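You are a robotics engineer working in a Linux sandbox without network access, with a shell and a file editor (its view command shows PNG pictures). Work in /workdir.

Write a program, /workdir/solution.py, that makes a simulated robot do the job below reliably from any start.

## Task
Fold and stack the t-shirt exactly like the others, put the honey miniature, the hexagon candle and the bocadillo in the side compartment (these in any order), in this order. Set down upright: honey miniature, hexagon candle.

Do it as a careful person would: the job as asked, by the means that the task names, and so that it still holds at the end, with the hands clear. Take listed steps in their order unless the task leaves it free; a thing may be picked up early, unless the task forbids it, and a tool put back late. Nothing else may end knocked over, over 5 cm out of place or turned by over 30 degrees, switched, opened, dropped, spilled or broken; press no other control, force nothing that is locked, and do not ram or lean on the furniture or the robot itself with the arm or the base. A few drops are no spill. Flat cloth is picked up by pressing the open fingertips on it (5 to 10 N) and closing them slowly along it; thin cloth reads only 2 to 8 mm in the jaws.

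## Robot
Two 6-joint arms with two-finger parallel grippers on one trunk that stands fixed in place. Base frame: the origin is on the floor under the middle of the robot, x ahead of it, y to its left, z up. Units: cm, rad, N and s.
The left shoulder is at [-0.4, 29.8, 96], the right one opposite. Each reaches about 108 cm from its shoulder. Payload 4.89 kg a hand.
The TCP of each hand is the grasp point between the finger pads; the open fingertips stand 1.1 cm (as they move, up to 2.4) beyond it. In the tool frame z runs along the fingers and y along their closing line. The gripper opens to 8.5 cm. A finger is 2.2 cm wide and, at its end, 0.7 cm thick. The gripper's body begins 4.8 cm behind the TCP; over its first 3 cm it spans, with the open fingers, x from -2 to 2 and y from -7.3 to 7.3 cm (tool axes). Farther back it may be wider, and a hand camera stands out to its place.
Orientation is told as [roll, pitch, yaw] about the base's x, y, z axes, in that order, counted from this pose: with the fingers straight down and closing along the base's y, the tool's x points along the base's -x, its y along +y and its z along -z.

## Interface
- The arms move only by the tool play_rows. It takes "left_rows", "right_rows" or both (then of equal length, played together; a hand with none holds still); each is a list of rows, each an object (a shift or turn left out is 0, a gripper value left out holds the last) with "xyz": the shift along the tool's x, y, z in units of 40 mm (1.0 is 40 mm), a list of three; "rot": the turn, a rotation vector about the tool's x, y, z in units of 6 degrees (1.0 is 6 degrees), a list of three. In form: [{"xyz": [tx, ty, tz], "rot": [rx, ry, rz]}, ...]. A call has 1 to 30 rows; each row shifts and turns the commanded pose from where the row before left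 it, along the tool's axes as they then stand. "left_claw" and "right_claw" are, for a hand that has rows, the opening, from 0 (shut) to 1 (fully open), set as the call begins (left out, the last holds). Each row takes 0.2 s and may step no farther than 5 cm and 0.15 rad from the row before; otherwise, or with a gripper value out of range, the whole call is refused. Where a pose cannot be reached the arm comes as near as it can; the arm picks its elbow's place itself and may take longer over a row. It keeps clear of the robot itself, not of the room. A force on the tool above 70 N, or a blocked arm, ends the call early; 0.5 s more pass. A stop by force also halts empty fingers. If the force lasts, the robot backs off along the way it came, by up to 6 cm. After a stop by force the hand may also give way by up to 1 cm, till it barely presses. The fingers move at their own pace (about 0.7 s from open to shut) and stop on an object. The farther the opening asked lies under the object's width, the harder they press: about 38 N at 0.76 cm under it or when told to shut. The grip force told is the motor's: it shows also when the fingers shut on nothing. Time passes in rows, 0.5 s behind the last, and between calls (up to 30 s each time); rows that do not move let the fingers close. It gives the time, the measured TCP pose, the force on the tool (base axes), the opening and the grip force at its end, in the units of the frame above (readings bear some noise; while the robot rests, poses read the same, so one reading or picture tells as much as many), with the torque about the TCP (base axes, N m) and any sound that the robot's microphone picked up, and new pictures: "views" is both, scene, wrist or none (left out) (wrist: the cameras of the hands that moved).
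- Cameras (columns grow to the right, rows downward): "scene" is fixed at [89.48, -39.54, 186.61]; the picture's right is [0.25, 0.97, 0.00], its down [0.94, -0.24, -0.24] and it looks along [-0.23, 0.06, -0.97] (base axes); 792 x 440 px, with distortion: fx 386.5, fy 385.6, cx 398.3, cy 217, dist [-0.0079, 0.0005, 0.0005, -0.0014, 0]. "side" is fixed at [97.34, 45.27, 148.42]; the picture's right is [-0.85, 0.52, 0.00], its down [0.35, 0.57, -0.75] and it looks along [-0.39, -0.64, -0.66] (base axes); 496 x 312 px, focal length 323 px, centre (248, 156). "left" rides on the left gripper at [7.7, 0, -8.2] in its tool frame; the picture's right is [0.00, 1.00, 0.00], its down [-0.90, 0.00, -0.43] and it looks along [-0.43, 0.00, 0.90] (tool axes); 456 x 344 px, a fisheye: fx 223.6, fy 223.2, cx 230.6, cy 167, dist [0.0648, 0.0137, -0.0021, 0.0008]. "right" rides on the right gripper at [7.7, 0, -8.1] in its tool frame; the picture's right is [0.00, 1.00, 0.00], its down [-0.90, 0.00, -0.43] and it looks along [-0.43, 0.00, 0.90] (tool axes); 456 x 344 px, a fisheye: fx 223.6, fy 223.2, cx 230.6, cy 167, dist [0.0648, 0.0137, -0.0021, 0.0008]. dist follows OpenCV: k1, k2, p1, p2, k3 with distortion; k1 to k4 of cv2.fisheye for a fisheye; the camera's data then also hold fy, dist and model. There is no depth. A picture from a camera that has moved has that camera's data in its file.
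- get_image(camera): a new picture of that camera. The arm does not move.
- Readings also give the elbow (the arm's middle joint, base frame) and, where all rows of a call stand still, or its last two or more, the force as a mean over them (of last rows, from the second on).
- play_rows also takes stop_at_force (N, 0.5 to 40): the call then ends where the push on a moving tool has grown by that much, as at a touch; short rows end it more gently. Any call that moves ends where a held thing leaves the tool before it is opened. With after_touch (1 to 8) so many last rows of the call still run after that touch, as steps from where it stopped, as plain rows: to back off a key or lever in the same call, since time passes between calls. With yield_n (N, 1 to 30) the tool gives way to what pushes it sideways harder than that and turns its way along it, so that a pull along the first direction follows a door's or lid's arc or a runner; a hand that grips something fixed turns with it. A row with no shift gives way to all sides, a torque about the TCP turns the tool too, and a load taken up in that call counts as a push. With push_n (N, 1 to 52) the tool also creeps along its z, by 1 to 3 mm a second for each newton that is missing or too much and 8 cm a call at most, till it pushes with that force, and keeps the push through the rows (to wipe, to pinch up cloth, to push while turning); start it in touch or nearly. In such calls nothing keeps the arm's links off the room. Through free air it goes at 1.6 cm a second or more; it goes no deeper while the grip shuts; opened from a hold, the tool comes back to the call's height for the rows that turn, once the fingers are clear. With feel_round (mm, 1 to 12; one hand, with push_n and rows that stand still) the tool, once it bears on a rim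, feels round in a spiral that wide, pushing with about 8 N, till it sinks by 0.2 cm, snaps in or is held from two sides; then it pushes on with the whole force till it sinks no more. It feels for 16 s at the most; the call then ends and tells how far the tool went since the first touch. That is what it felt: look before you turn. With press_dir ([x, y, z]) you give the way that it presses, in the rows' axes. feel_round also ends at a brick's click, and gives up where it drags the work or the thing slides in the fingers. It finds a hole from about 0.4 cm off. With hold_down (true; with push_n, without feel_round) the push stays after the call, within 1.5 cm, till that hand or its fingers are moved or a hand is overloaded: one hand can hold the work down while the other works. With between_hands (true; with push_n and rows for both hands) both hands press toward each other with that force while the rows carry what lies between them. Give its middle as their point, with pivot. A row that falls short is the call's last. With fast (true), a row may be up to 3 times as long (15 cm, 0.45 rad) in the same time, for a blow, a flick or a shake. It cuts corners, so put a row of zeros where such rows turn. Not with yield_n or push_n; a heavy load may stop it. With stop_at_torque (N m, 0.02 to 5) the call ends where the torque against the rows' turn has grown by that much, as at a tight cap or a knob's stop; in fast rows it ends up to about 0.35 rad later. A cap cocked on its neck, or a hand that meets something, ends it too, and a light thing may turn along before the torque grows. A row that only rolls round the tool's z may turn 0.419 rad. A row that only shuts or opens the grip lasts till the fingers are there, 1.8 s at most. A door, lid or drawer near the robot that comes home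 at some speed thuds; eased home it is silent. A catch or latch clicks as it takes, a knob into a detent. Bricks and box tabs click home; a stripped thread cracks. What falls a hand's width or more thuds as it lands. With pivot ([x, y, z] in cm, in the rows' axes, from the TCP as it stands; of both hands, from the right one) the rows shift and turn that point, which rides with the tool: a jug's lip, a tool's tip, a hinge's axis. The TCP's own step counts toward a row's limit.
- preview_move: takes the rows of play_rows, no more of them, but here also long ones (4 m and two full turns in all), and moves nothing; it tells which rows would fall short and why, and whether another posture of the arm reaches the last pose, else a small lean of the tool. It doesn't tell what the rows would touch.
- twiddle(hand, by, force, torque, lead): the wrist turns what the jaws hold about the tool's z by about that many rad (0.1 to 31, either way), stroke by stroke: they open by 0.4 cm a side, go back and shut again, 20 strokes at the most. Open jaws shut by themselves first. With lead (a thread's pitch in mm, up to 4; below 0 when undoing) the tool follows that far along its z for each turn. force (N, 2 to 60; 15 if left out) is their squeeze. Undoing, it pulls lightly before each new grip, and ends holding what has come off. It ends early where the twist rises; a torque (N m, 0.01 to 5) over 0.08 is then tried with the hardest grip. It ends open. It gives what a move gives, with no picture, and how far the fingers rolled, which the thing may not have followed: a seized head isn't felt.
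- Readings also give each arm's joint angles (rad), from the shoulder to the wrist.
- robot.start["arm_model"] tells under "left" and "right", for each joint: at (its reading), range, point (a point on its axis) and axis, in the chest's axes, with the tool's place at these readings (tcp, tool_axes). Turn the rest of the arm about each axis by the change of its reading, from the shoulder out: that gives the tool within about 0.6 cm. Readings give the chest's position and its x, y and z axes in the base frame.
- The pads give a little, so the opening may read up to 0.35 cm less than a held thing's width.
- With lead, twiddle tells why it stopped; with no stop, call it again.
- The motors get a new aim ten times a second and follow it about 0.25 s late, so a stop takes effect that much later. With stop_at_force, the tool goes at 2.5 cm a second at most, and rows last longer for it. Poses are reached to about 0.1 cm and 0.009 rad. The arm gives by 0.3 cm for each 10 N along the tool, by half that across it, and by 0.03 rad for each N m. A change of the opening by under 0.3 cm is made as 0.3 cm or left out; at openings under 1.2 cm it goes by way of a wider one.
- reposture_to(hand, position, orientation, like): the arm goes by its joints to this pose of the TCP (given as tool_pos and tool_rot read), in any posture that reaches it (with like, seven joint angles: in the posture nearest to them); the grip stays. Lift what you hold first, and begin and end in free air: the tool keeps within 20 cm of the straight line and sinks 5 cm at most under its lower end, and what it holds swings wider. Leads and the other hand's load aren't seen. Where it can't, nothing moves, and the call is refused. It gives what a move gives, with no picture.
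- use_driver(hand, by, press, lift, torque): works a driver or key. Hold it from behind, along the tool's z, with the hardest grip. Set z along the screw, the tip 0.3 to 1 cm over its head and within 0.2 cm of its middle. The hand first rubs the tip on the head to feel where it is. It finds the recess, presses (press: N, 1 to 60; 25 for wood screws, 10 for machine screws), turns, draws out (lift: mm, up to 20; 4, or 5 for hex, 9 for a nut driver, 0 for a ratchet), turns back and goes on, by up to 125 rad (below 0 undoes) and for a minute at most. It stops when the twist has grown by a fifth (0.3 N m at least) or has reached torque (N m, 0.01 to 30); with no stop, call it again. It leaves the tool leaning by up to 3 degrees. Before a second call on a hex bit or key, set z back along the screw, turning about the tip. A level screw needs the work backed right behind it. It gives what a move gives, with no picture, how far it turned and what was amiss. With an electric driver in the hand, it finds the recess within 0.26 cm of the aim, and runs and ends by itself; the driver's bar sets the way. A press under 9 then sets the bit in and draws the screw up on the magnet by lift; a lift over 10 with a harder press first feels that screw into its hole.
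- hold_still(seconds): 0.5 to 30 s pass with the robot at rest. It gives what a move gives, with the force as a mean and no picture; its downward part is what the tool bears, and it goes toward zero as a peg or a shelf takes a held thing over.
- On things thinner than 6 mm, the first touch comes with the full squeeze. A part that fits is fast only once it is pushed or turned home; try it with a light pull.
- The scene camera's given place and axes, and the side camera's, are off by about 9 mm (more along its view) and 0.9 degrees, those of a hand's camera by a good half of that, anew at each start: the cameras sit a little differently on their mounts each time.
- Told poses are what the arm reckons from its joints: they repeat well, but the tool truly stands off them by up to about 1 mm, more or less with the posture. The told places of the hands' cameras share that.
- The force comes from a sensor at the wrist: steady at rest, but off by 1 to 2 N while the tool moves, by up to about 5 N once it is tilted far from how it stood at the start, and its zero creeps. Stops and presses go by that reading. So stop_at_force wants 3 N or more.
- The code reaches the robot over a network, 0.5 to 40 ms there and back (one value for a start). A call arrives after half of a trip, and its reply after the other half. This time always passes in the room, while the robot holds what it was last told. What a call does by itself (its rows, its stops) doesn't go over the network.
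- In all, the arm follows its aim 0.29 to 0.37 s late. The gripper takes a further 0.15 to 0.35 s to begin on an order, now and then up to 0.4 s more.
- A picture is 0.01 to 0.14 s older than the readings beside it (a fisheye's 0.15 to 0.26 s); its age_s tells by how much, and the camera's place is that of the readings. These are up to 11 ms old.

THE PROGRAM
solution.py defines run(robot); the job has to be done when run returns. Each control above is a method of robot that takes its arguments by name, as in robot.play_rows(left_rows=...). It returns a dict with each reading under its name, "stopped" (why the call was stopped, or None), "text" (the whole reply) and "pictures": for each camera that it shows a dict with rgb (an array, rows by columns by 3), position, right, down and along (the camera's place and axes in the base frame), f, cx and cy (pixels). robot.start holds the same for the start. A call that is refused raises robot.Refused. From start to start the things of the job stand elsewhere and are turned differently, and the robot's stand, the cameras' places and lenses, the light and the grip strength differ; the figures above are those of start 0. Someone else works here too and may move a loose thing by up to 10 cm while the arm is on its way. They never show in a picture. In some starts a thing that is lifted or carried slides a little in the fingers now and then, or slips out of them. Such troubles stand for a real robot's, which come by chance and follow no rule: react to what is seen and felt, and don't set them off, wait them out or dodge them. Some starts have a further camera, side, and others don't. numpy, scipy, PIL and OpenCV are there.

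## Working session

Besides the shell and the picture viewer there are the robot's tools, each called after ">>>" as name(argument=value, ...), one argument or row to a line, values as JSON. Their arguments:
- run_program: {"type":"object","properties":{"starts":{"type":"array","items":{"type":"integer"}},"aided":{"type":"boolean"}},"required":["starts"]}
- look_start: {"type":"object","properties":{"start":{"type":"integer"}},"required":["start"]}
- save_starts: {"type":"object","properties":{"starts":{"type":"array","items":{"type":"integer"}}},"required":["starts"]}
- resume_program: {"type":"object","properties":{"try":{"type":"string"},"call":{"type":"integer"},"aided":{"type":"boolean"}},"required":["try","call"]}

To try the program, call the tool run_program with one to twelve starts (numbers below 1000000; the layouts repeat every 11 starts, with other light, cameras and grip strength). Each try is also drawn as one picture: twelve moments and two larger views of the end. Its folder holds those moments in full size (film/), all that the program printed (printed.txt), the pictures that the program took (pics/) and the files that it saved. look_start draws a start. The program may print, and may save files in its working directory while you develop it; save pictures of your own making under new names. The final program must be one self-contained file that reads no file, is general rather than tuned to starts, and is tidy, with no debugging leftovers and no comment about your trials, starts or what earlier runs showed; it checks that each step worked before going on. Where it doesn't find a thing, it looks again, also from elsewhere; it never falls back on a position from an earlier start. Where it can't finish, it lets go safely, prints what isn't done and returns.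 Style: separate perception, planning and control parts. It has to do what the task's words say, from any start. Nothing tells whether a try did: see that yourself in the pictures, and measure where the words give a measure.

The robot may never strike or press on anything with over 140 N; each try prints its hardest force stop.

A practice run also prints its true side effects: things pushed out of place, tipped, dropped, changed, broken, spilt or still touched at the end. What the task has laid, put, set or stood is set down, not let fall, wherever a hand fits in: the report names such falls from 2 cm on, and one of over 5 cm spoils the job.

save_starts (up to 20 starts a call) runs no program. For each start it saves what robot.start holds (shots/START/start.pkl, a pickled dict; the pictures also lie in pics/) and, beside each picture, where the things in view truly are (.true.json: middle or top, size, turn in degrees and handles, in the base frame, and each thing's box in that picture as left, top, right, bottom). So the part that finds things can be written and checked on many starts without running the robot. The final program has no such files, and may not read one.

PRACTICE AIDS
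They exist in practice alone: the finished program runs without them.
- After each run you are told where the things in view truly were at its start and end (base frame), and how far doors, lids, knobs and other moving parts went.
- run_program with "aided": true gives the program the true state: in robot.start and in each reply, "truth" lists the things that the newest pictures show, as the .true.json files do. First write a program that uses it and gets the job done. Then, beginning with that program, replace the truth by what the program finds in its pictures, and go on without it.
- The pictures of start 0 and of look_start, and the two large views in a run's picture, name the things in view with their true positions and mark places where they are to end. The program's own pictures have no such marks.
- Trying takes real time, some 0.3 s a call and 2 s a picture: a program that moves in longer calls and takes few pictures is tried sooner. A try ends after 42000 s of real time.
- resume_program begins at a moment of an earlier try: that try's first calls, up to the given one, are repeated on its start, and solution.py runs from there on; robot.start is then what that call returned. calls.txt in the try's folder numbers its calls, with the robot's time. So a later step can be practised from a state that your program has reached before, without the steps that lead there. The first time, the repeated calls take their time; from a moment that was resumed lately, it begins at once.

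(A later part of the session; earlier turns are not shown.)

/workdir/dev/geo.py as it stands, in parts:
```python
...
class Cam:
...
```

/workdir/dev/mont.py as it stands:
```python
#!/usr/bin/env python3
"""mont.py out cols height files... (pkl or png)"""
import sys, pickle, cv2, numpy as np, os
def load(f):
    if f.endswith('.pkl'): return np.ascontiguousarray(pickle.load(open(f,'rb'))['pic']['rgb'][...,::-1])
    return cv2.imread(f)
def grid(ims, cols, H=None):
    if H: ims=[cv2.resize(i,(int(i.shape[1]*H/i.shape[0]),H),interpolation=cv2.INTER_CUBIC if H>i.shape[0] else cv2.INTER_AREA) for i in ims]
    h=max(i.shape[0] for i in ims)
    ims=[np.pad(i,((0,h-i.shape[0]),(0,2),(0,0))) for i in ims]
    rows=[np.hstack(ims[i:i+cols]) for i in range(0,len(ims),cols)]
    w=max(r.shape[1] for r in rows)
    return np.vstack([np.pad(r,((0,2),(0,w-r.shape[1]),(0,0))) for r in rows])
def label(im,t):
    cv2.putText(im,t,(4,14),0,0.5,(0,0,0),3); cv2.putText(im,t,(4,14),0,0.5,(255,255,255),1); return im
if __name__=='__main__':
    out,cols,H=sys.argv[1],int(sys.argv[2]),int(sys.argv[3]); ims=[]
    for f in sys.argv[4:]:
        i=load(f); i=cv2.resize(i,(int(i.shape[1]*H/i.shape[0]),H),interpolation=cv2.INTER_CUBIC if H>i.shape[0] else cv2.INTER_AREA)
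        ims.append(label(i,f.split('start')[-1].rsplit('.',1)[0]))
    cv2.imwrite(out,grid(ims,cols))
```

View /workdir/v/a.png

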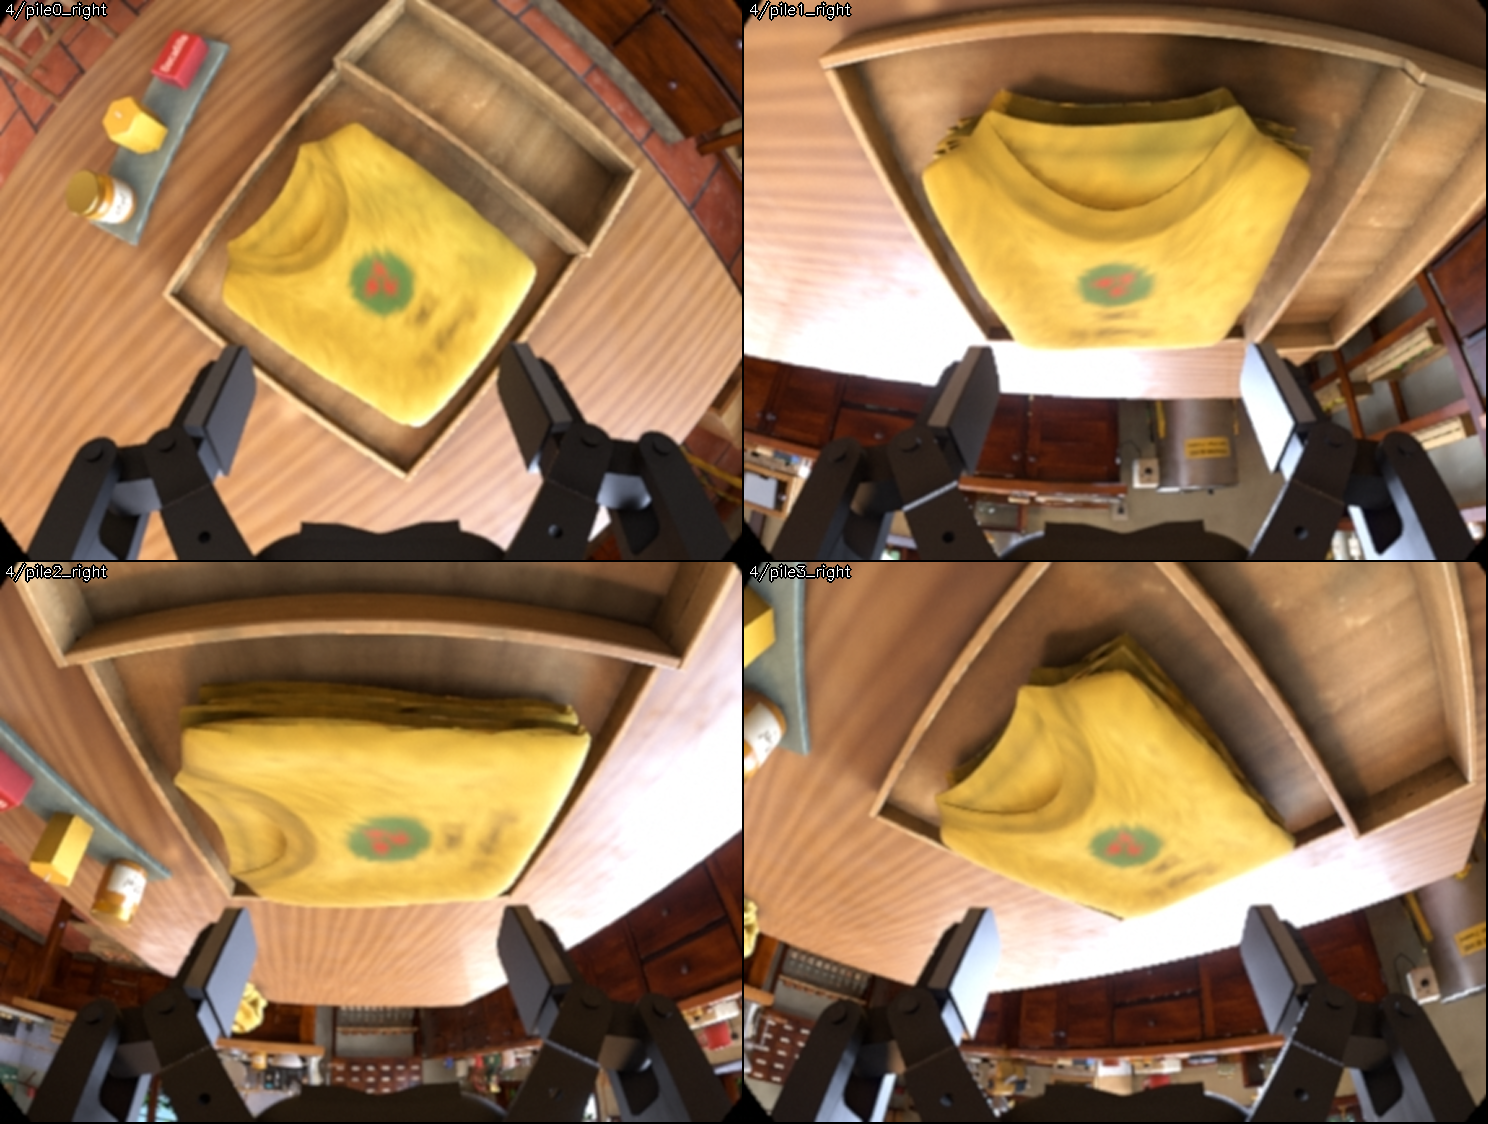

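View /workdir/v/b.png

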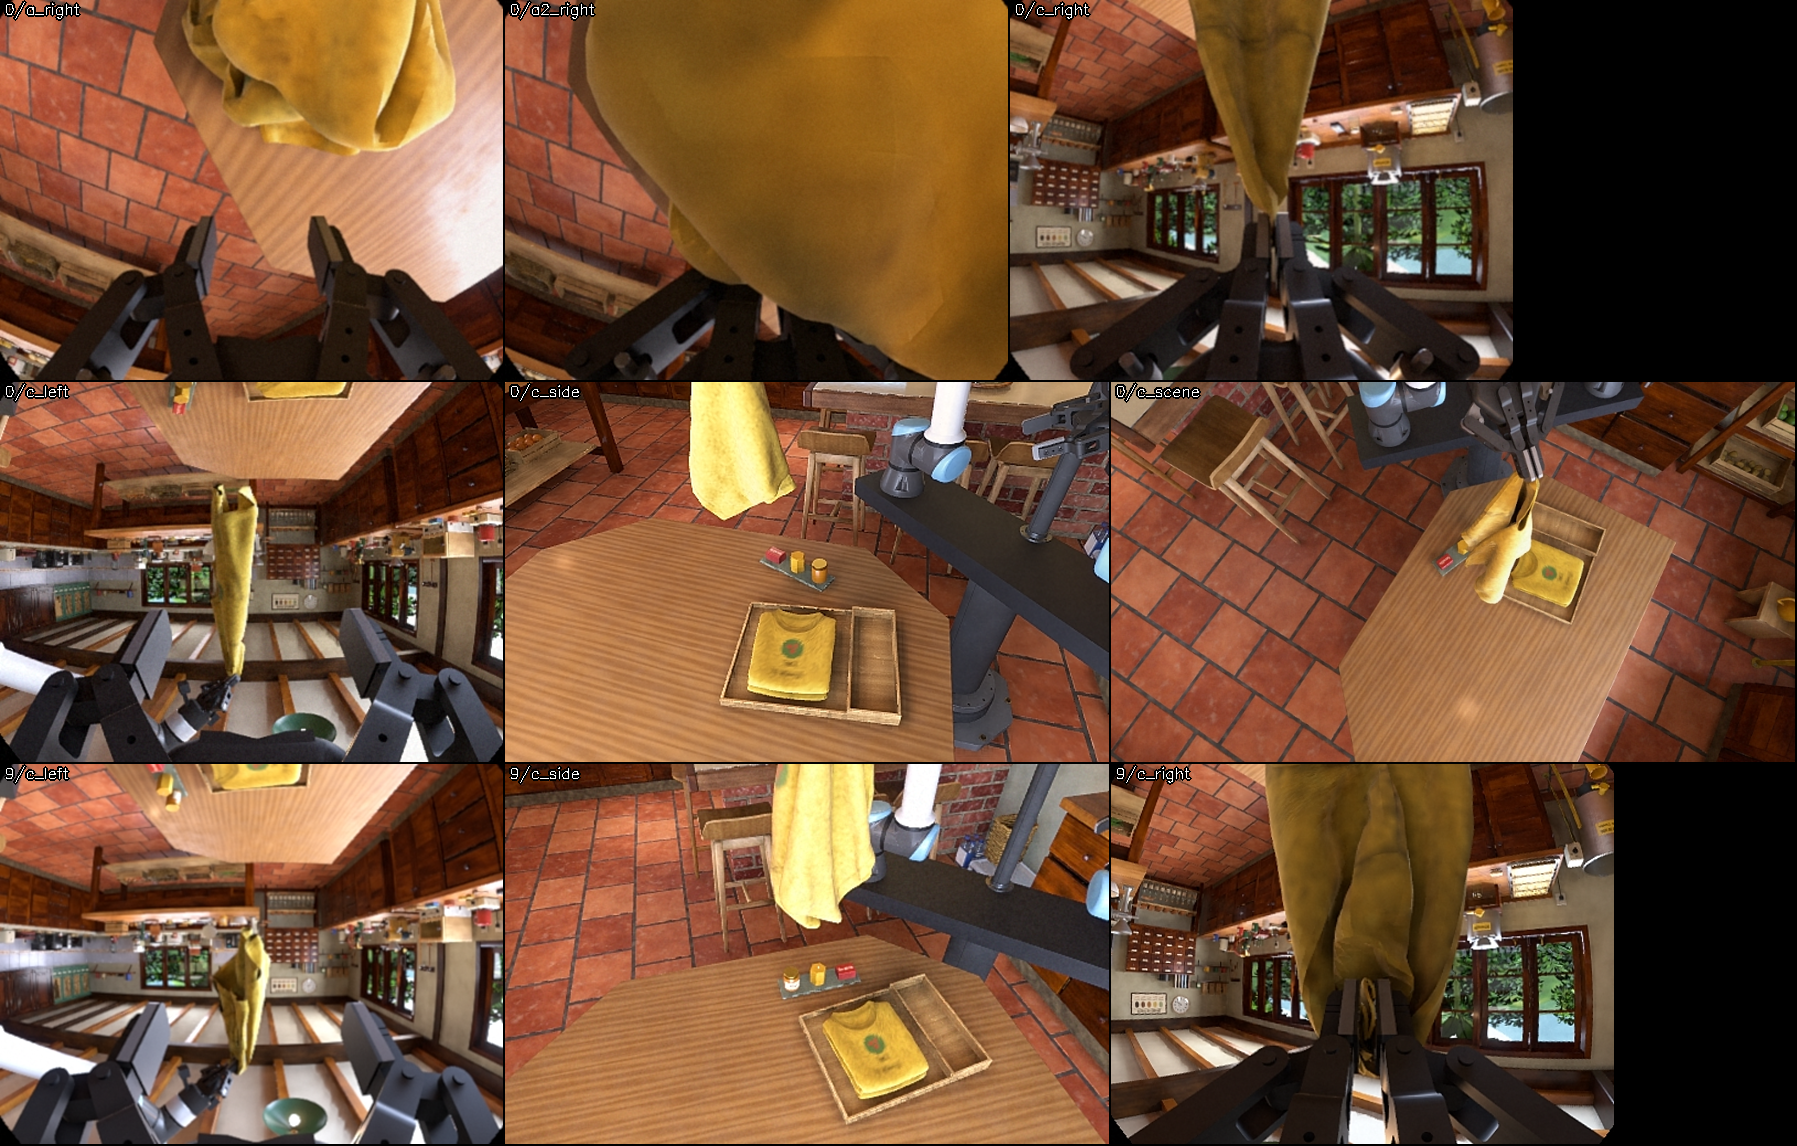

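```bash
cd /workdir/dev; cat > ctl.py <<'EOF'
import numpy as np, time, pickle, os
from scipy.spatial.transform import Rotation as Rot
from geo import *
from kin import Kin
np.set_printoptions(precision=1, suppress=True)
R0 = np.diag([-1., 1., -1.])
HANDS = ('left', 'right')
BASE = {'left': np.array([6., 42.]), 'right': np.array([6., -42.])}
Z = np.array([0, 0, 1.])
def rpy2R(r): return Rot.from_euler('xyz', r).as_matrix() @ R0
def R2rpy(R): return Rot.from_matrix(R @ R0).as_euler('xyz')
def unit(v):
    v = np.asarray(v, float); return v/np.linalg.norm(v)
def rot(axis, a): return Rot.from_rotvec(unit(axis)*a).as_matrix()
def hd(a): return np.array([np.cos(a), np.sin(a), 0.])
def az(v): return np.arctan2(v[1], v[0])
def wrap(a): return (a + np.pi) % (2*np.pi) - np.pi
def frame(z, y):
    z = unit(z); y = np.asarray(y, float); y = unit(y - z*(y @ z))
    return np.stack([np.cross(y, z), y, z], 1)
def down(yaw, tilt=0., toward=None):
    R = rpy2R([0, 0, yaw]); a = yaw if toward is None else toward
    return Rot.from_rotvec(tilt*np.array([np.sin(a), -np.cos(a), 0])).as_matrix() @ R
def roll(R, a): return R @ rot(Z, a)
def tip_ext(w): return 1.1 + 1.35*(1 - (w/8.5)**2.4)

class Bot:
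    def __init__(s, robot):
        s.r = robot; s.last = robot.start; s.t0 = time.time(); s.f = open('log.txt', 'a'); s.calls = 0; s.truth = {}
        s.cmd = {h: s.pose(h) for h in HANDS}
        s.note_truth(robot.start)
    def note_truth(s, r):
        for t in r.get('truth') or []:
            if t['name'].startswith('folded') and t['centre'][2] < 77: continue
            s.truth[t['name']] = t
    def say(s, *a): print(*a, file=s.f, flush=True)
    def pose(s, h): return np.array(s.last[h+'_tool_pos']), rpy2R(s.last[h+'_tool_rot'])
    def log(s, tag=''):
        L = s.last
        s.say(f"#{s.calls} [{L['clock']:.1f}s r{time.time()-s.t0:.0f}] {tag}", *[f"{h[0].upper()}{np.array(L[h+'_tool_pos'])} F{np.array(L[h+'_force'])} w{L[h+'_width']} g{L[h+'_grip_force']:.0f}" for h in HANDS], L.get('stopped') or '')
    def play(s, **k):
        s.last = s.r.play_rows(**k); s.calls += 1
        short = [l for l in s.last['text'].split('\n') if 'out of reach' in l or 'short' in l]
        if short: s.say('   !!', short)
        if s.last['stopped'] or short or 'push_n' in k: s.sync([h for h in HANDS if h+'_rows' in k])
        return bool(s.last['stopped'] or short)
    def sync(s, hands=HANDS):
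        for h in hands: s.cmd[h] = s.pose(h)
    def path(s, paths, **k):
        n = len(next(iter(paths.values())))
        for i in range(0, n, 30):
            rows = {}
            for h, P in paths.items():
                p, R = s.cmd[h]; out = []
                for q, Q in P[i:i+30]:
                    out.append({'xyz': list(R.T @ (q - p)/4), 'rot': list(Rot.from_matrix(R.T @ Q).as_rotvec()/np.radians(6))})
                    p, R = q, Q
                s.cmd[h] = p, R; rows[h+'_rows'] = out
            if s.play(**rows, **k): return False
        return True
    def plan(s, ways, step=4.8, turn=0.14, smooth=1):
        """ways: list of {hand: (pos, R)}; returns rows"""
        hands = [h for h in HANDS if any(h in w for w in ways)]; cur = {h: s.cmd[h] for h in hands}
        dense = {h: [cur[h]] for h in hands}; T = [0.]
        for w in ways:
            n = w.get('n', 1e-6); seg = {}
            for h in hands:
                p, R = cur[h]; q, Q = w.get(h, (None, None)); q = p if q is None else np.array(q, float); Q = R if Q is None else Q
                v = Rot.from_matrix(R.T @ Q).as_rotvec(); cur[h] = q, Q; dense[h].append((q, Q))
                n = max(n, np.linalg.norm(q - p)/step, np.linalg.norm(v)/turn)
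            T.append(T[-1] + n)
        N = int(np.ceil(T[-1])); t = np.arange(1, N+1)*T[-1]/N; out = {}
        for h in hands:
            P = np.array([d[0] for d in dense[h]]); Q = Rot.from_matrix([d[1] for d in dense[h]]).as_quat()
            from scipy.spatial.transform import Slerp
            pos = np.stack([np.interp(t, T, P[:, i]) for i in range(3)], 1); qs = Slerp(T, Rot.from_quat(Q))(np.minimum(t, T[-1])).as_quat()
            X = np.vstack([np.r_[P[0], Q[0]], np.hstack([pos, qs])])
            for i in range(1, len(X)):
                if X[i, 3:] @ X[i-1, 3:] < 0: X[i, 3:] *= -1
            if smooth > 1:
                k = np.ones(int(np.ceil(smooth))); k[[0, -1]] -= (len(k) - smooth)/2; k /= k.sum(); m = len(k) - 1
                X = np.vstack([X[:1]]*m + [X] + [X[-1:]]*m); X = np.stack([np.convolve(X[:, i], k, 'valid') for i in range(7)], 1)
            out[h] = [(x[:3], Rot.from_quat(x[3:]).as_matrix()) for x in X[1:]]
        return out
    def go(s, *ways, step=4.8, turn=0.14, smooth=1, **k):
        if step > 5 or turn > 0.15: k['fast'] = True
        return s.path(s.plan(ways, step, turn, smooth), **k)
    def claw(s, h, v, n=1, **k):
        return s.play(**{h+'_rows': [{}]*n, h+'_claw': v}, **k)
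    def pic(s, c, tag=None):
        r = s.r.get_image(camera=c); p = r['pictures'][c]; s.calls += 1; s.note_truth(r)
        if tag:
            pickle.dump({'pic': p, 'truth': r.get('truth'), 'state': {k: v for k, v in r.items() if k not in ('pictures', 'text')}}, open(f'{tag}_{c}.pkl', 'wb'))
        return Cam(p)
    def shirt(s, tag=''):
        t = s.truth['yellow t-shirt']; oc = np.array(t['own_corners'])
        s.say('   shirt', tag, *oc, 'neck', np.array(t['neck']), 'open', t['lies_open'], 'top', t['top_z'])
        return oc
EOF
cat > exp.py <<'EOF'
from ctl import *
TZ = 74.5
def pinch(b, h, g, R, w=5.0, press=0.3):
    g = np.r_[g[:2], TZ]; t = g - R[:, 2]*tip_ext(w) + Z*(abs(R[2, 0])*1.1)
    b.go({h: (t + Z*9, R)}, {h: (t + Z*2, R)}, step=9, turn=0.3, smooth=2, **{h+'_claw': w/8.5})
    b.go({h: (t + Z*(0.2 - press), R)}); b.log('pressed')
    b.claw(h, 0); b.log('shut')
def air_grasp(b, h, g, R, back=9, via=()):
    t = g - R[:, 2]*0.6
    b.go(*via, {h: (t - R[:, 2]*back, R)}, {h: (t, R)}, step=8, turn=0.3, smooth=2, **{h+'_claw': 1})
    b.claw(h, 0); b.log('air grasp')
def stretch(b, fmax=3.0, dmax=60):
    f0 = {h: np.array(b.last[h+'_force']) for h in HANDS}
    for i in range(12):
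        u = unit(b.cmd['left'][0] - b.cmd['right'][0])
        b.go({'left': (b.cmd['left'][0] + u*0.7, None), 'right': (b.cmd['right'][0] - u*0.7, None)})
        f = ((np.array(b.last['right_force']) - f0['right']) - (np.array(b.last['left_force']) - f0['left'])) @ u/2
        d = np.linalg.norm(b.pose('left')[0] - b.pose('right')[0]); b.say('   stretch', round(d, 1), round(f, 2))
        if f > fmax or d > dmax: break
    return d
def top_views(b, tag):
    b.go({'left': ([50, 45, 120], down(-0.3)), 'right': ([78, 2, 118], down(0.3, -0.44))}, step=12, turn=0.35, smooth=2)
    b.pic('right', tag); b.go({'right': ([50, -40, 118], down(0))}, step=12, turn=0.35, smooth=2); b.pic('scene', tag); b.shirt(tag); b.log(tag)
def run(robot, s):
    b = Bot(robot); k = s//11; oc = b.shirt()
    mode = ['hem', 'hem', 'hem', 'diag', 'diag', 'sleeves', 'sleeves', 'side', 'wedge', 'wedge', 'wedge1', 'hem'][k]; b.say(mode)
    rng = np.random.default_rng(s)
    S = np.array([72, 0, 148.]); aR, aL = 0.75, -0.75
    b.go({'left': ([45, 28, 112], down(aL, 1.05)), 'right': ([70, -18, 95], down(0.4))}, step=12, turn=0.35, smooth=2)
    pinch(b, 'right', oc[3] + np.r_[rng.normal(0, 0.4, 2), 0], down(0.4 + rng.normal(0, 0.2)))
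    b.go({'right': (b.cmd['right'][0] + Z*20, None)}, {'right': (S, down(aR, 1.05))}, step=8, turn=0.25, smooth=5.5); b.log('hung')
    b.pic('left', 'h1'); oc = b.shirt('h1')
    def lay_wedge(h):
        a = {'left': aL, 'right': aR}[h]; sg = 1 if h == 'right' else -1
        b.go({h: ([85, 25*sg, 128], down(a*0.6, 0.9))}, {h: ([85, 15*sg, 108], down(a*0.6, 0.7))}, {h: ([82, -25*sg, 80], down(0, 0.3))}, step=6, turn=0.2, smooth=3)
        b.claw(h, 0.5); b.go({h: (b.cmd[h][0] + Z*15, None)}, step=8); top_views(b, 'w')
    if mode == 'wedge1': return lay_wedge('right')
    i1 = 2 if mode == 'sleeves' else int(np.argmin(oc[:2, 2]))
    air_grasp(b, 'left', oc[i1] + Z*1.5, down(aL, 1.05)); b.pic('left', 'g1'); b.shirt('g1')
    dist = {'hem': 27, 'diag': 46, 'sleeves': 42, 'side': 31}.get(mode)
    if mode in ('diag', 'sleeves'):
        pass
    else:
        b.go({'left': (S + [0, 15, -15], None), 'right': (S + [0, -15, -22], None)}, step=8, smooth=3)
        b.claw('right', 1)
        b.go({'right': ([48, -28, 118], down(aR, 1.1)), 'left': (S, None)}, step=8, smooth=5.5); b.log('hung2')
        b.go({'left': (S, None), 'n': 5})
        b.pic('right', 'h2'); b.pic('side', 'h2') if 'side' in robot.start['pictures'] else 0; oc = b.shirt('h2')
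        if mode == 'wedge': return lay_wedge('left')
        i2 = 1 - i1 if mode == 'hem' else (2 if i1 == 1 else 3)
        if mode == 'side': i2 = [2, 3][int(np.argmax(oc[2:, 2]))]
        for rep in range(2):
            out = az(oc[i2] - oc[i1]); want = wrap(out + np.pi); b.say('   approach wanted', round(want, 2))
            a = aR + np.clip(wrap(want - aR), -1.2, 1.0); turn = np.clip(wrap(a - want), -0.9, 0.9)
            if rep or abs(turn) < 0.3: break
            b.go({'left': (S, down(aL + turn, 1.05))}, smooth=5.5); b.go({'left': (S, None), 'n': 3}); b.pic('right', 'h3'); oc = b.shirt('h3')
        R = down(a, 1.2); g = oc[i2] + hd(a)*0.8 + Z*0.5
        air_grasp(b, 'right', g, R, via=[{'right': (g - R[:, 2]*18, R)}]); b.pic('right', 'g2'); b.shirt('g2')
        b.go({'right': (g - hd(a)*12 + Z*3, None)}, step=8)
    b.go({'left': ([80, dist/2, 130], down(-1.0, 0.9)), 'right': ([80, -dist/2, 130], down(1.0, 0.9))}, step=6, turn=0.2, smooth=5.5); b.log('level')
    d = stretch(b); b.pic('scene', 's'); b.pic('side', 's') if 'side' in robot.start['pictures'] else 0; b.pic('right', 's'); b.shirt('s')
    d -= 1.0
    two = lambda x, z, t: {'left': ([x, d/2, z], down(-0.7, t)), 'right': ([x, -d/2, z], down(0.7, t))}
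    L = {'hem': 46, 'diag': 32, 'sleeves': 40, 'side': 42}[mode]
    b.go(two(102, TZ + L + 5, 0.9), step=6, smooth=5.5)
    b.go(two(96, TZ + L - 6, 0.9), two(78, TZ + L*0.4, 0.7), two(66, 79.5, 0.6), two(62, 78.5, 0.6), smooth=2); b.log('laid')
    b.play(left_rows=[{}], right_rows=[{}], left_claw=0.5, right_claw=0.5)
    b.go({h: (b.cmd[h][0] - b.cmd[h][1][:, 2]*8 + Z*8, None) for h in HANDS}, step=8)
    top_views(b, 'f')
EOF
```

```text
(no output)
```

>>> run_program(
  starts=[2,13,24,35,46,57,68,79,90,101,112,123],
  aided=true,
)

```text
start 2: the program ran to its end; ended at 60 s after 43 calls; force stops 0; side effects: none; picture: runs/005_start2/film.png
truly, at the start (base frame, cm): yellow t-shirt middle [77.2, -4.7, 77.7], its own corners (two of the hem, then the upper outer ends) [[80.7, -4.3, 74.7], [77.5, -3.0, 74.6], [71.2, 3.8, 74.6], [79.7, -14.6, 75.0]], the middle of its top edge [73.0, -6.9, 74.7], 19% lying open; honey miniature middle [73.7, 45.1, 78.1], turned 86.0 degrees; side compartment top [97.6, 70.1, 75.1], turned 86.0 degrees; hexagon candle middle [74.2, 52.4, 77.8], turned 86.0 degrees; bocadillo middle [74.7, 60.3, 76.6], turned 86.0 degrees
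truly, at the end (base frame, cm): yellow t-shirt middle [77.1, 18.0, 76.5], its own corners (two of the hem, then the upper outer ends) [[82.9, 26.1, 74.7], [65.6, 21.8, 75.0], [62.4, 21.3, 74.6], [91.5, 15.9, 74.6]], the middle of its top edge [73.7, 23.9, 74.8], 29% lying open; honey miniature middle [73.7, 45.1, 78.1], turned 86.0 degrees; side compartment top [97.6, 70.1, 75.1], turned 86.0 degrees; hexagon candle middle [74.2, 52.4, 77.8], turned 86.0 degrees; bocadillo middle [74.7, 60.3, 76.6], turned 86.0 degrees

start 13: the program ran to its end; ended at 62 s after 46 calls; force stops 0; side effects: none; picture: runs/005_start13/film.png
truly, at the start (base frame, cm): yellow t-shirt middle [77.2, -4.7, 77.7], its own corners (two of the hem, then the upper outer ends) [[80.7, -4.3, 74.7], [77.5, -3.0, 74.6], [71.2, 3.8, 74.6], [79.7, -14.6, 75.0]], the middle of its top edge [73.0, -6.9, 74.7], 19% lying open; honey miniature middle [73.7, 45.1, 78.1], turned 86.0 degrees; side compartment top [97.6, 70.1, 75.1], turned 86.0 degrees; hexagon candle middle [74.2, 52.4, 77.8], turned 86.0 degrees; bocadillo middle [74.7, 60.3, 76.6], turned 86.0 degrees; gift board middle [74.2, 52.9, 74.9], turned 86.0 degrees
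truly, at the end (base frame, cm): yellow t-shirt middle [85.2, 16.9, 76.3], its own corners (two of the hem, then the upper outer ends) [[91.8, 21.1, 79.0], [64.4, 21.2, 74.7], [91.9, 25.5, 76.5], [97.1, 11.4, 74.6]], the middle of its top edge [101.8, 16.7, 76.3], 32% lying open; honey miniature middle [73.7, 45.1, 78.1], turned 86.0 degrees; side compartment top [97.6, 70.1, 75.1], turned 86.0 degrees; hexagon candle middle [74.2, 52.4, 77.8], turned 86.0 degrees; bocadillo middle [74.7, 60.3, 76.6], turned 86.0 degrees

start 24: the program ran to its end; ended at 56 s after 43 calls; force stops 0; side effects: none; picture: runs/005_start24/film.png
truly, at the start (base frame, cm): yellow t-shirt middle [77.2, -4.7, 77.7], its own corners (two of the hem, then the upper outer ends) [[80.7, -4.3, 74.7], [77.5, -3.0, 74.6], [71.2, 3.8, 74.6], [79.7, -14.6, 75.0]], the middle of its top edge [73.0, -6.9, 74.7], 19% lying open; honey miniature middle [73.7, 45.1, 78.1], turned 86.0 degrees; side compartment top [97.6, 70.1, 75.1], turned 86.0 degrees; hexagon candle middle [74.2, 52.4, 77.8], turned 86.0 degrees; bocadillo middle [74.7, 60.3, 76.6], turned 86.0 degrees; gift board middle [74.2, 52.9, 74.9], turned 86.0 degrees
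truly, at the end (base frame, cm): yellow t-shirt middle [84.3, 20.6, 76.2], its own corners (two of the hem, then the upper outer ends) [[70.5, 19.5, 74.7], [61.6, 21.1, 74.6], [86.0, 18.8, 74.6], [100.5, 12.0, 74.6]], the middle of its top edge [93.8, 21.1, 74.6], 37% lying open; honey miniature middle [73.7, 45.1, 78.1], turned 86.0 degrees; side compartment top [97.6, 70.1, 75.1], turned 86.0 degrees; hexagon candle middle [74.2, 52.4, 77.8], turned 86.0 degrees; bocadillo middle [74.7, 60.3, 76.6], turned 86.0 degrees

start 35: the program ran to its end; ended at 40 s after 31 calls; force stops 1, the hardest at 70 N; side effects: none; picture: runs/005_start35/film.png
truly, at the start (base frame, cm): yellow t-shirt middle [77.2, -4.7, 77.7], its own corners (two of the hem, then the upper outer ends) [[80.7, -4.3, 74.7], [77.5, -3.0, 74.6], [71.2, 3.8, 74.6], [79.7, -14.6, 75.0]], the middle of its top edge [73.0, -6.9, 74.7], 19% lying open; honey miniature middle [73.7, 45.1, 78.1], turned 86.0 degrees; side compartment top [97.6, 70.1, 75.1], turned 86.0 degrees; hexagon candle middle [74.2, 52.4, 77.8], turned 86.0 degrees; bocadillo middle [74.7, 60.3, 76.6], turned 86.0 degrees; gift board middle [74.2, 52.9, 74.9], turned 86.0 degrees
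truly, at the end (base frame, cm): yellow t-shirt middle [71.7, 27.6, 76.4], its own corners (two of the hem, then the upper outer ends) [[75.1, 34.1, 74.7], [67.2, 30.0, 75.3], [62.6, 32.9, 74.6], [93.6, 25.7, 76.0]], the middle of its top edge [77.5, 29.1, 74.7], 28% lying open; honey miniature middle [73.7, 45.1, 78.1], turned 86.0 degrees; side compartment top [97.6, 70.1, 75.1], turned 86.0 degrees; hexagon candle middle [74.2, 52.4, 77.8], turned 86.0 degrees; bocadillo middle [74.7, 60.3, 76.6], turned 86.0 degrees

start 46: the program ran to its end; ended at 41 s after 26 calls; force stops 0; side effects: none; picture: runs/005_start46/film.png
truly, at the start (base frame, cm): yellow t-shirt middle [77.2, -4.7, 77.7], its own corners (two of the hem, then the upper outer ends) [[80.7, -4.3, 74.7], [77.5, -3.0, 74.6], [71.2, 3.8, 74.6], [79.7, -14.6, 75.0]], the middle of its top edge [73.0, -6.9, 74.7], 19% lying open; honey miniature middle [73.7, 45.1, 78.1], turned 86.0 degrees; side compartment top [97.6, 70.1, 75.1], turned 86.0 degrees; hexagon candle middle [74.2, 52.4, 77.8], turned 86.0 degrees; bocadillo middle [74.7, 60.3, 76.6], turned 86.0 degrees; gift board middle [74.2, 52.9, 74.9], turned 86.0 degrees
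truly, at the end (base frame, cm): yellow t-shirt middle [65.6, 3.6, 74.9], its own corners (two of the hem, then the upper outer ends) [[83.1, 5.4, 74.7], [63.8, 24.4, 75.5], [60.1, 22.5, 70.1], [65.6, -16.5, 65.0]], the middle of its top edge [63.9, 1.5, 74.7], 44% lying open; honey miniature middle [73.7, 45.1, 78.1], turned 86.0 degrees; side compartment top [97.6, 70.1, 75.1], turned 86.0 degrees; hexagon candle middle [74.2, 52.4, 77.8], turned 86.0 degrees; bocadillo middle [74.7, 60.3, 76.6], turned 86.0 degrees

start 57: the program ran to its end; ended at 42 s after 28 calls; force stops 0; side effects: none; picture: runs/005_start57/film.png
truly, at the start (base frame, cm): yellow t-shirt middle [77.2, -4.7, 77.7], its own corners (two of the hem, then the upper outer ends) [[80.7, -4.3, 74.7], [77.5, -3.0, 74.6], [71.2, 3.8, 74.6], [79.7, -14.6, 75.0]], the middle of its top edge [73.0, -6.9, 74.7], 19% lying open; honey miniature middle [73.7, 45.1, 78.1], turned 86.0 degrees; side compartment top [97.6, 70.1, 75.1], turned 86.0 degrees; hexagon candle middle [74.2, 52.4, 77.8], turned 86.0 degrees; bocadillo middle [74.7, 60.3, 76.6], turned 86.0 degrees; gift board middle [74.2, 52.9, 74.9], turned 86.0 degrees
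truly, at the end (base frame, cm): yellow t-shirt middle [71.9, 2.4, 74.8], its own corners (two of the hem, then the upper outer ends) [[93.2, -10.8, 74.7], [91.2, 18.8, 75.3], [60.4, 25.8, 74.6], [65.4, -16.0, 65.7]], the middle of its top edge [65.2, 2.3, 74.7], 75% lying open; honey miniature middle [73.7, 45.1, 78.1], turned 86.0 degrees; side compartment top [97.6, 70.1, 75.1], turned 86.0 degrees; hexagon candle middle [74.2, 52.4, 77.8], turned 86.0 degrees; bocadillo middle [74.7, 60.3, 76.6], turned 86.0 degrees

start 68: the program ran to its end; ended at 36 s after 27 calls; force stops 0; side effects: none; picture: runs/005_start68/film.png
truly, at the start (base frame, cm): yellow t-shirt middle [77.2, -4.7, 77.7], its own corners (two of the hem, then the upper outer ends) [[80.7, -4.3, 74.7], [77.5, -3.0, 74.6], [71.2, 3.8, 74.6], [79.7, -14.6, 75.0]], the middle of its top edge [73.0, -6.9, 74.7], 19% lying open; honey miniature middle [73.7, 45.1, 78.1], turned 86.0 degrees; side compartment top [97.6, 70.1, 75.1], turned 86.0 degrees; hexagon candle middle [74.2, 52.4, 77.8], turned 86.0 degrees; bocadillo middle [74.7, 60.3, 76.6], turned 86.0 degrees; gift board middle [74.2, 52.9, 74.9], turned 86.0 degrees
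truly, at the end (base frame, cm): yellow t-shirt middle [70.1, 5.7, 75.1], its own corners (two of the hem, then the upper outer ends) [[88.9, -8.9, 74.7], [90.0, 20.0, 75.0], [61.5, 24.0, 74.6], [61.9, -14.2, 68.3]], the middle of its top edge [69.1, 4.2, 74.7], 70% lying open; honey miniature middle [73.7, 45.1, 78.1], turned 86.0 degrees; side compartment top [97.6, 70.1, 75.1], turned 86.0 degrees; hexagon candle middle [74.2, 52.4, 77.8], turned 86.0 degrees; bocadillo middle [74.7, 60.3, 76.6], turned 86.0 degrees

start 79: the program ran to its end; ended at 56 s after 43 calls; force stops 0; side effects: none; picture: runs/005_start79/film.png
truly, at the start (base frame, cm): yellow t-shirt middle [77.2, -4.7, 77.7], its own corners (two of the hem, then the upper outer ends) [[80.7, -4.3, 74.7], [77.5, -3.0, 74.6], [71.2, 3.8, 74.6], [79.7, -14.6, 75.0]], the middle of its top edge [73.0, -6.9, 74.7], 19% lying open; honey miniature middle [73.7, 45.1, 78.1], turned 86.0 degrees; side compartment top [97.6, 70.1, 75.1], turned 86.0 degrees; hexagon candle middle [74.2, 52.4, 77.8], turned 86.0 degrees; bocadillo middle [74.7, 60.3, 76.6], turned 86.0 degrees; gift board middle [74.2, 52.9, 74.9], turned 86.0 degrees
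truly, at the end (base frame, cm): yellow t-shirt middle [79.0, 22.2, 76.2], its own corners (two of the hem, then the upper outer ends) [[83.2, 29.1, 77.2], [58.2, 26.0, 72.8], [78.1, 27.1, 74.6], [100.4, 19.9, 74.6]], the middle of its top edge [88.1, 25.7, 75.4], 34% lying open; honey miniature middle [73.7, 45.1, 78.1], turned 86.0 degrees; side compartment top [97.6, 70.1, 75.1], turned 86.0 degrees; hexagon candle middle [74.2, 52.4, 77.8], turned 86.0 degrees; bocadillo middle [74.7, 60.3, 76.6], turned 86.0 degrees

start 90: the program ran to its end; ended at 36 s after 22 calls; force stops 0; side effects: none; picture: runs/005_start90/film.png
truly, at the start (base frame, cm): yellow t-shirt middle [77.2, -4.7, 77.7], its own corners (two of the hem, then the upper outer ends) [[80.7, -4.3, 74.7], [77.5, -3.0, 74.6], [71.2, 3.8, 74.6], [79.7, -14.6, 75.0]], the middle of its top edge [73.0, -6.9, 74.7], 19% lying open; honey miniature middle [73.7, 45.1, 78.1], turned 86.0 degrees; side compartment top [97.6, 70.1, 75.1], turned 86.0 degrees; hexagon candle middle [74.2, 52.4, 77.8], turned 86.0 degrees; bocadillo middle [74.7, 60.3, 76.6], turned 86.0 degrees
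truly, at the end (base frame, cm): yellow t-shirt middle [84.4, -20.0, 77.0], its own corners (two of the hem, then the upper outer ends) [[74.7, -17.6, 74.7], [93.7, -24.8, 77.6], [77.7, -22.3, 74.6], [90.3, -28.3, 74.6]], the middle of its top edge [84.7, -10.2, 74.6], 21% lying open; honey miniature middle [73.7, 45.1, 78.1], turned 86.0 degrees; side compartment top [97.6, 70.1, 75.1], turned 86.0 degrees; hexagon candle middle [74.2, 52.4, 77.8], turned 86.0 degrees; bocadillo middle [74.7, 60.3, 76.6], turned 86.0 degrees

start 101: the program ran to its end; ended at 34 s after 22 calls; force stops 0; side effects: none; picture: runs/005_start101/film.png
truly, at the start (base frame, cm): yellow t-shirt middle [77.2, -4.7, 77.7], its own corners (two of the hem, then the upper outer ends) [[80.7, -4.3, 74.7], [77.5, -3.0, 74.6], [71.2, 3.8, 74.6], [79.7, -14.6, 75.0]], the middle of its top edge [73.0, -6.9, 74.7], 19% lying open; honey miniature middle [73.7, 45.1, 78.1], turned 86.0 degrees; side compartment top [97.6, 70.1, 75.1], turned 86.0 degrees; hexagon candle middle [74.2, 52.4, 77.8], turned 86.0 degrees; bocadillo middle [74.7, 60.3, 76.6], turned 86.0 degrees; gift board middle [74.2, 52.9, 74.9], turned 86.0 degrees
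truly, at the end (base frame, cm): yellow t-shirt middle [82.2, -22.4, 77.1], its own corners (two of the hem, then the upper outer ends) [[92.2, -22.0, 74.9], [90.7, -26.7, 77.3], [87.4, -15.0, 77.1], [78.3, -27.6, 74.7]], the middle of its top edge [81.6, -22.0, 74.6], 18% lying open; honey miniature middle [73.7, 45.1, 78.1], turned 86.0 degrees; side compartment top [97.6, 70.1, 75.1], turned 86.0 degrees; hexagon candle middle [74.2, 52.4, 77.8], turned 86.0 degrees; bocadillo middle [74.7, 60.3, 76.6], turned 86.0 degrees

start 112: the program ran to its end; ended at 17 s after 13 calls; force stops 0; side effects: none; picture: runs/005_start112/film.png
truly, at the start (base frame, cm): yellow t-shirt middle [77.2, -4.7, 77.7], its own corners (two of the hem, then the upper outer ends) [[80.7, -4.3, 74.7], [77.5, -3.0, 74.6], [71.2, 3.8, 74.6], [79.7, -14.6, 75.0]], the middle of its top edge [73.0, -6.9, 74.7], 19% lying open; honey miniature middle [73.7, 45.1, 78.1], turned 86.0 degrees; side compartment top [97.6, 70.1, 75.1], turned 86.0 degrees; hexagon candle middle [74.2, 52.4, 77.8], turned 86.0 degrees; bocadillo middle [74.7, 60.3, 76.6], turned 86.0 degrees; gift board middle [74.2, 52.9, 74.9], turned 86.0 degrees
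truly, at the end (base frame, cm): yellow t-shirt middle [77.6, -5.7, 77.2], its own corners (two of the hem, then the upper outer ends) [[80.9, -4.4, 74.7], [77.5, -3.0, 74.6], [71.2, 3.4, 74.6], [80.7, -16.0, 74.6]], the middle of its top edge [73.1, -7.0, 74.6], 21% lying open; honey miniature middle [73.7, 45.1, 78.1], turned 86.0 degrees; side compartment top [97.6, 70.1, 75.1], turned 86.0 degrees; hexagon candle middle [74.2, 52.4, 77.8], turned 86.0 degrees; bocadillo middle [74.7, 60.3, 76.6], turned 86.0 degrees

start 123: the program ran to its end; ended at 56 s after 38 calls; force stops 0; side effects: none; picture: runs/005_start123/film.png
truly, at the start (base frame, cm): yellow t-shirt middle [77.2, -4.7, 77.7], its own corners (two of the hem, then the upper outer ends) [[80.7, -4.3, 74.7], [77.5, -3.0, 74.6], [71.2, 3.8, 74.6], [79.7, -14.6, 75.0]], the middle of its top edge [73.0, -6.9, 74.7], 19% lying open; honey miniature middle [73.7, 45.1, 78.1], turned 86.0 degrees; side compartment top [97.6, 70.1, 75.1], turned 86.0 degrees; hexagon candle middle [74.2, 52.4, 77.8], turned 86.0 degrees; bocadillo middle [74.7, 60.3, 76.6], turned 86.0 degrees; gift board middle [74.2, 52.9, 74.9], turned 86.0 degrees
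truly, at the end (base frame, cm): yellow t-shirt middle [67.5, -8.2, 75.1], its own corners (two of the hem, then the upper outer ends) [[60.3, -13.4, 72.1], [63.3, 14.6, 74.7], [62.2, -13.0, 72.7], [68.0, -17.3, 70.2]], the middle of its top edge [83.6, -13.1, 74.7], 36% lying open; honey miniature middle [73.7, 45.1, 78.1], turned 86.0 degrees; side compartment top [97.6, 70.1, 75.1], turned 86.0 degrees; hexagon candle middle [74.2, 52.4, 77.8], turned 86.0 degrees; bocadillo middle [74.7, 60.3, 76.6], turned 86.0 degrees
```

```bash
cd /workdir; for s in 2 35 57; do echo == $s; cut -c1-200 runs/005_start$s/log.txt; done; grep -h '^#' runs/005_start*/log.txt | grep ' [fw] L' | cut -c1-24; python3 dev/mont.py v/a.png 4 330 $(for s in 2 13 24 35 46 57 68 79 123; do echo runs/005_start$s/f_right.pkl; done) runs/005_start{90,101,112}/w_right.pkl
```

```text
== 2
   shirt  [80.7 -4.3 74.7] [77.5 -3.  74.6] [71.2  3.8 74.6] [ 79.7 -14.6  75. ] neck [73.  -6.9 74.7] open 0.19 top 85.0
hem
#3 [4.7s r58] pressed L[ 45.   27.9 112. ] F[ 0.8 -2.9 -1.2] w8.52 g0 R[ 79.8 -14.7  77.1] F[-1.9  0.7 11.3] w5.2 g3 
#4 [6.1s r127] shut L[ 45.  28. 112.] F[ 0.8 -2.7 -1.1] w8.52 g0 R[ 79.9 -14.6  77.5] F[-1.1  3.4 18.8] w0.24 g20 
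#5 [9.8s r234] hung L[ 45.   27.9 112. ] F[ 0.7 -2.9 -1. ] w8.52 g0 R[ 71.9   0.  148. ] F[0.  0.8 1.9] w0.2 g20 
   shirt h1 [ 77.3  -4.1 113.1] [77.1 -0.8 97.6] [67.2  2.2 99.3] [ 74.4   2.3 146.9] neck [ 74.7  -5.3 122.3] open 0.12 top 148.2
#8 [16.9s r462] air grasp L[76.7 -0.5 99.4] F[ 0.6 -2.6 -0.8] w0.2 g19 R[ 72.   0. 148.] F[0.  0.6 1.9] w0.2 g20 
   shirt g1 [ 81.    0.3 112.8] [79.8 -2.8 97.8] [77.3 -1.  99.9] [ 74.4   2.2 146.9] neck [ 75.8  -7.  122.9] open 0.1 top 148.2
#12 [23.1s r771] hung2 L[ 72.  -0. 148.] F[ 0.9 -2.7 -1.7] w0.2 g20 R[ 48. -28. 118.] F[0.9 0.7 2.5] w8.52 g0 
   shirt h2 [ 69.9   2.2 124.4] [ 74.2  -1.4 145.3] [ 72.5  -0.5 148.5] [ 68.2  -5.9 108.5] neck [ 64.9   4.3 132. ] open 0.12 top 151.9
   approach wanted -0.7
   !! ["right hand out of reach, approached as far as the arm can: row 6 (row 6: the arm would meet the robot's body; short by 3.8 cm and 0.122 rad)"]
#17 [29.0s r1002] air grasp L[ 72.  -0. 148.] F[ 0.1 -2.4 -1.9] w0.2 g20 R[ 54.8   3.3 129.2] F[3.5 1.  1.6] w0.0 g16 
   shirt g2 [ 69.9   2.2 124.4] [ 74.2  -1.4 145.3] [ 72.5  -0.5 148.5] [ 68.2  -5.9 108.5] neck [ 64.9   4.2 132. ] open 0.12 top 151.9
#20 [33.0s r1151] level L[ 80.1  13.5 130.1] F[ 0.6 -2.8 -0.9] w0.2 g20 R[ 80.  -13.6 130. ] F[-0.6  0.8  2.1] w0.0 g16 
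   stretch 28.5 0.15
   stretch 29.8 -0.5
   stretch 31.2 -0.5
   stretch 32.6 -0.35
   stretch 34.1 -0.45
   stretch 35.5 -0.5
   stretch 36.9 -0.25
   stretch 38.3 -0.35
   stretch 39.7 -0.15
   stretch 41.1 0.0
   stretch 42.6 -0.45
   stretch 43.9 -0.35
   shirt s [ 78.1  25.3 106.1] [ 81.7  20.2 126.8] [ 80.4  21.2 130.4] [73.2 17.9 90.5] neck [ 75.1  27.8 114.2] open 0.12 top 134.2
   !! ['left hand out of reach, approached as far as the arm can: row 8 (row 8: joint 3 at its end (1 is at the shoulder); short by 0.4 cm and 0.0 rad)']
#37 [51.2s r1638] laid L[62.  21.6 78.5] F[ 0.7 -1.6 -1. ] w0.2 g19 R[ 62.  -21.6  78.7] F[ 0.1 -0.1  1.8] w0.0 g16 
   !! ['right hand out of reach, approached as far as the arm can: row 4 (row 4: joint 3 at its end (1 is at the shoulder); short by 5.1 cm and 0.14 rad)']
   shirt f [82.9 26.1 74.7] [65.6 21.8 75. ] [62.4 21.3 74.6] [91.5 15.9 74.6] neck [73.7 23.9 74.8] open 0.29 top 81.2
#43 [59.9s r1690] f L[ 51.2  42.4 116.7] F[ 0.2  0.3 -0.2] w4.2 g0 R[ 49.9 -39.9 117.9] F[ 0.2  0.1 -0.2] w4.24 g0 
== 35
   shirt  [80.7 -4.3 74.7] [77.5 -3.  74.6] [71.2  3.8 74.6] [ 79.7 -14.6  75. ] neck [73.  -6.9 74.7] open 0.19 top 85.0
diag
#3 [4.3s r67] pressed L[ 44.9  28.  112. ] F[ 0.7  1.  -2.8] w8.52 g0 R[ 79.3 -14.2  77.2] F[-3.   1.5 14.4] w5.2 g4 
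#4 [7.2s r194] shut L[ 44.9  28.  112. ] F[ 1.4  0.9 -2.5] w8.52 g0 R[ 79.5 -14.3  77.5] F[ 0.5 -1.1 19.7] w0.0 g21 
#5 [8.6s r243] hung L[ 45.  28. 112.] F[ 0.8  0.5 -2.3] w8.52 g0 R[ 79.1 -13.8  88.8] F[ 0.   0.5 -0.6] w0.0 g22 stopped in row 5 (right hand): the held thing left the tool; the commanded pose is now 
   shirt h1 [80.9 -4.3 74.7] [77.5 -3.  74.6] [71.1  3.4 74.6] [ 81.  -15.8  74.9] neck [73.3 -7.  74.7] open 0.21 top 83.4
#8 [14.1s r477] air grasp L[75.1 -1.1 77.8] F[ 0.6  0.4 -1.4] w0.85 g27 R[ 79.1 -13.8  88.8] F[-0.8  0.6 -0.2] w0.0 g22 
   shirt g1 [82.4 -4.7 74.7] [78.8 -3.8 74.6] [70.4  2.2 74.6] [ 81.  -15.8  74.9] neck [74.6 -6.5 74.6] open 0.19 top 83.1
#10 [17.8s r742] level L[ 79.8  23.1 129.9] F[ 1.   0.5 -3.1] w0.85 g27 R[ 80.1 -23.1 130. ] F[-2.7  2.1 -1.8] w0.0 g22 
   stretch 47.4 0.05
   stretch 48.9 -0.0
   stretch 50.3 0.25
   stretch 51.6 0.3
   stretch 53.0 0.2
   stretch 54.5 0.25
   stretch 55.9 -0.1
   stretch 57.3 0.05
   stretch 58.7 -0.0
   stretch 60.1 0.45
   shirt s [ 81.   30.9 115.8] [ 82.5  27.5 124.1] [ 76.1  33.7 121.4] [82.7 22.9 99.9] neck [ 80.8  26.  112.1] open 0.13 top 133.3
#25 [32.5s r1473] laid L[62.1 29.5 78.3] F[ 1.9 -0.3  1.7] w0.85 g27 R[ 61.9 -29.6  78.4] F[-1.3  2.2 -1.5] w0.0 g22 
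   !! ['right hand out of reach, approached as far as the arm can: row 4 (row 4: joint 3 at its end (1 is at the shoulder); short by 5.1 cm and 0.122 rad)']
   shirt f [75.1 34.1 74.7] [67.2 30.  75.3] [62.6 32.9 74.6] [93.6 25.7 76. ] neck [77.5 29.1 74.7] open 0.28 top 81.2
#31 [39.6s r1550] f L[ 51.   43.4 116.3] F[ 0.6 -0.5 -0.2] w4.24 g0 R[ 49.9 -40.  118. ] F[ 0.1  0.  -1. ] w4.24 g0 
== 57
   shirt  [80.7 -4.3 74.7] [77.5 -3.  74.6] [71.2  3.8 74.6] [ 79.7 -14.6  75. ] neck [73.  -6.9 74.7] open 0.19 top 85.0
sleeves
#3 [6.1s r95] pressed L[ 45.  28. 112.] F[ 0.8  0.3 -1.3] w8.51 g0 R[ 79.9 -14.4  77.1] F[-1.8  0.  13.6] w5.12 g4 
#4 [11.7s r348] shut L[ 45.   28.  112.1] F[ 0.4 -0.2 -0.9] w8.51 g0 R[ 79.9 -14.3  77.4] F[-2.2  1.8 18.5] w0.26 g9 
#5 [15.4s r497] hung L[ 45.  28. 112.] F[ 0.5 -0.1 -1. ] w8.51 g0 R[ 72.   -0.1 148. ] F[-2.2  1.3  2.1] w0.26 g9 
   shirt h1 [ 69.9  -2.4 114.3] [80.6 -2.7 99. ] [ 70.5   3.9 100.2] [ 73.5   1.2 146.5] neck [ 74.2  -3.5 122.6] open 0.12 top 148.8
#8 [19.8s r651] air grasp L[ 70.1   4.2 102. ] F[ 0.8  0.  -0.6] w0.33 g39 R[ 72.  -0. 148.] F[-2.1  1.6  3.1] w0.26 g9 
   shirt g1 [ 69.8  -2.  114.2] [80.3 -0.3 98.8] [ 70.2   4.  100.1] [ 73.5   1.2 146.5] neck [ 74.4  -2.6 122.4] open 0.11 top 148.8
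#10 [22.7s r783] level L[ 80.  21. 130.] F[ 0.6 -0.7 -1.2] w0.33 g39 R[ 80.1 -21.  130. ] F[-1.3  2.7  2.2] w0.23 g9 
   stretch 43.4 -0.1
   stretch 44.9 -0.05
   stretch 46.2 0.35
   stretch 47.6 1.05
   stretch 49.0 1.6
   stretch 50.4 2.2
   stretch 51.6 3.75
   shirt s [ 81.4 -10.2 100.5] [ 82.2  18.3 102.2] [ 79.9  25.8 128.1] [ 81.  -24.4 128.2] neck [ 79.8   2.6 123.7] open 0.14 top 132.7
#22 [34.5s r1203] laid L[62.  25.2 78.5] F[ 0.4 -2.8 -1.4] w0.33 g38 R[ 62.  -25.2  78.5] F[-1.1  3.9  1.9] w0.26 g9 
   !! ['right hand out of reach, approached as far as the arm can: row 4 (row 4: joint 3 at its end (1 is at the shoulder); short by 5.0 cm and 0.122 rad)']
   shirt f [ 93.2 -10.8  74.7] [91.2 18.8 75.3] [60.4 25.8 74.6] [ 65.4 -16.   65.7] neck [65.2  2.3 74.7] open 0.75 top 77.4
#28 [41.7s r1299] f L[ 51.   42.9 116.6] F[ 0.6  0.4 -0.1] w4.32 g0 R[ 50.  -40.  118.1] F[0.4 0.4 0.6] w4.29 g0 
#22 [34.0s r940] w L[ 52
#13 [16.8s r263] w L[ 45
#38 [56.2s r1654] f L[ 5
#46 [62.2s r1462] f L[ 5
#43 [59.9s r1690] f L[ 5
#43 [56.1s r1530] f L[ 5
#31 [39.6s r1550] f L[ 5
#26 [41.1s r1300] f L[ 5
#28 [41.7s r1299] f L[ 5
#27 [35.9s r1127] f L[ 5
#43 [56.2s r1545] f L[ 5
#22 [36.2s r991] w L[ 52
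```

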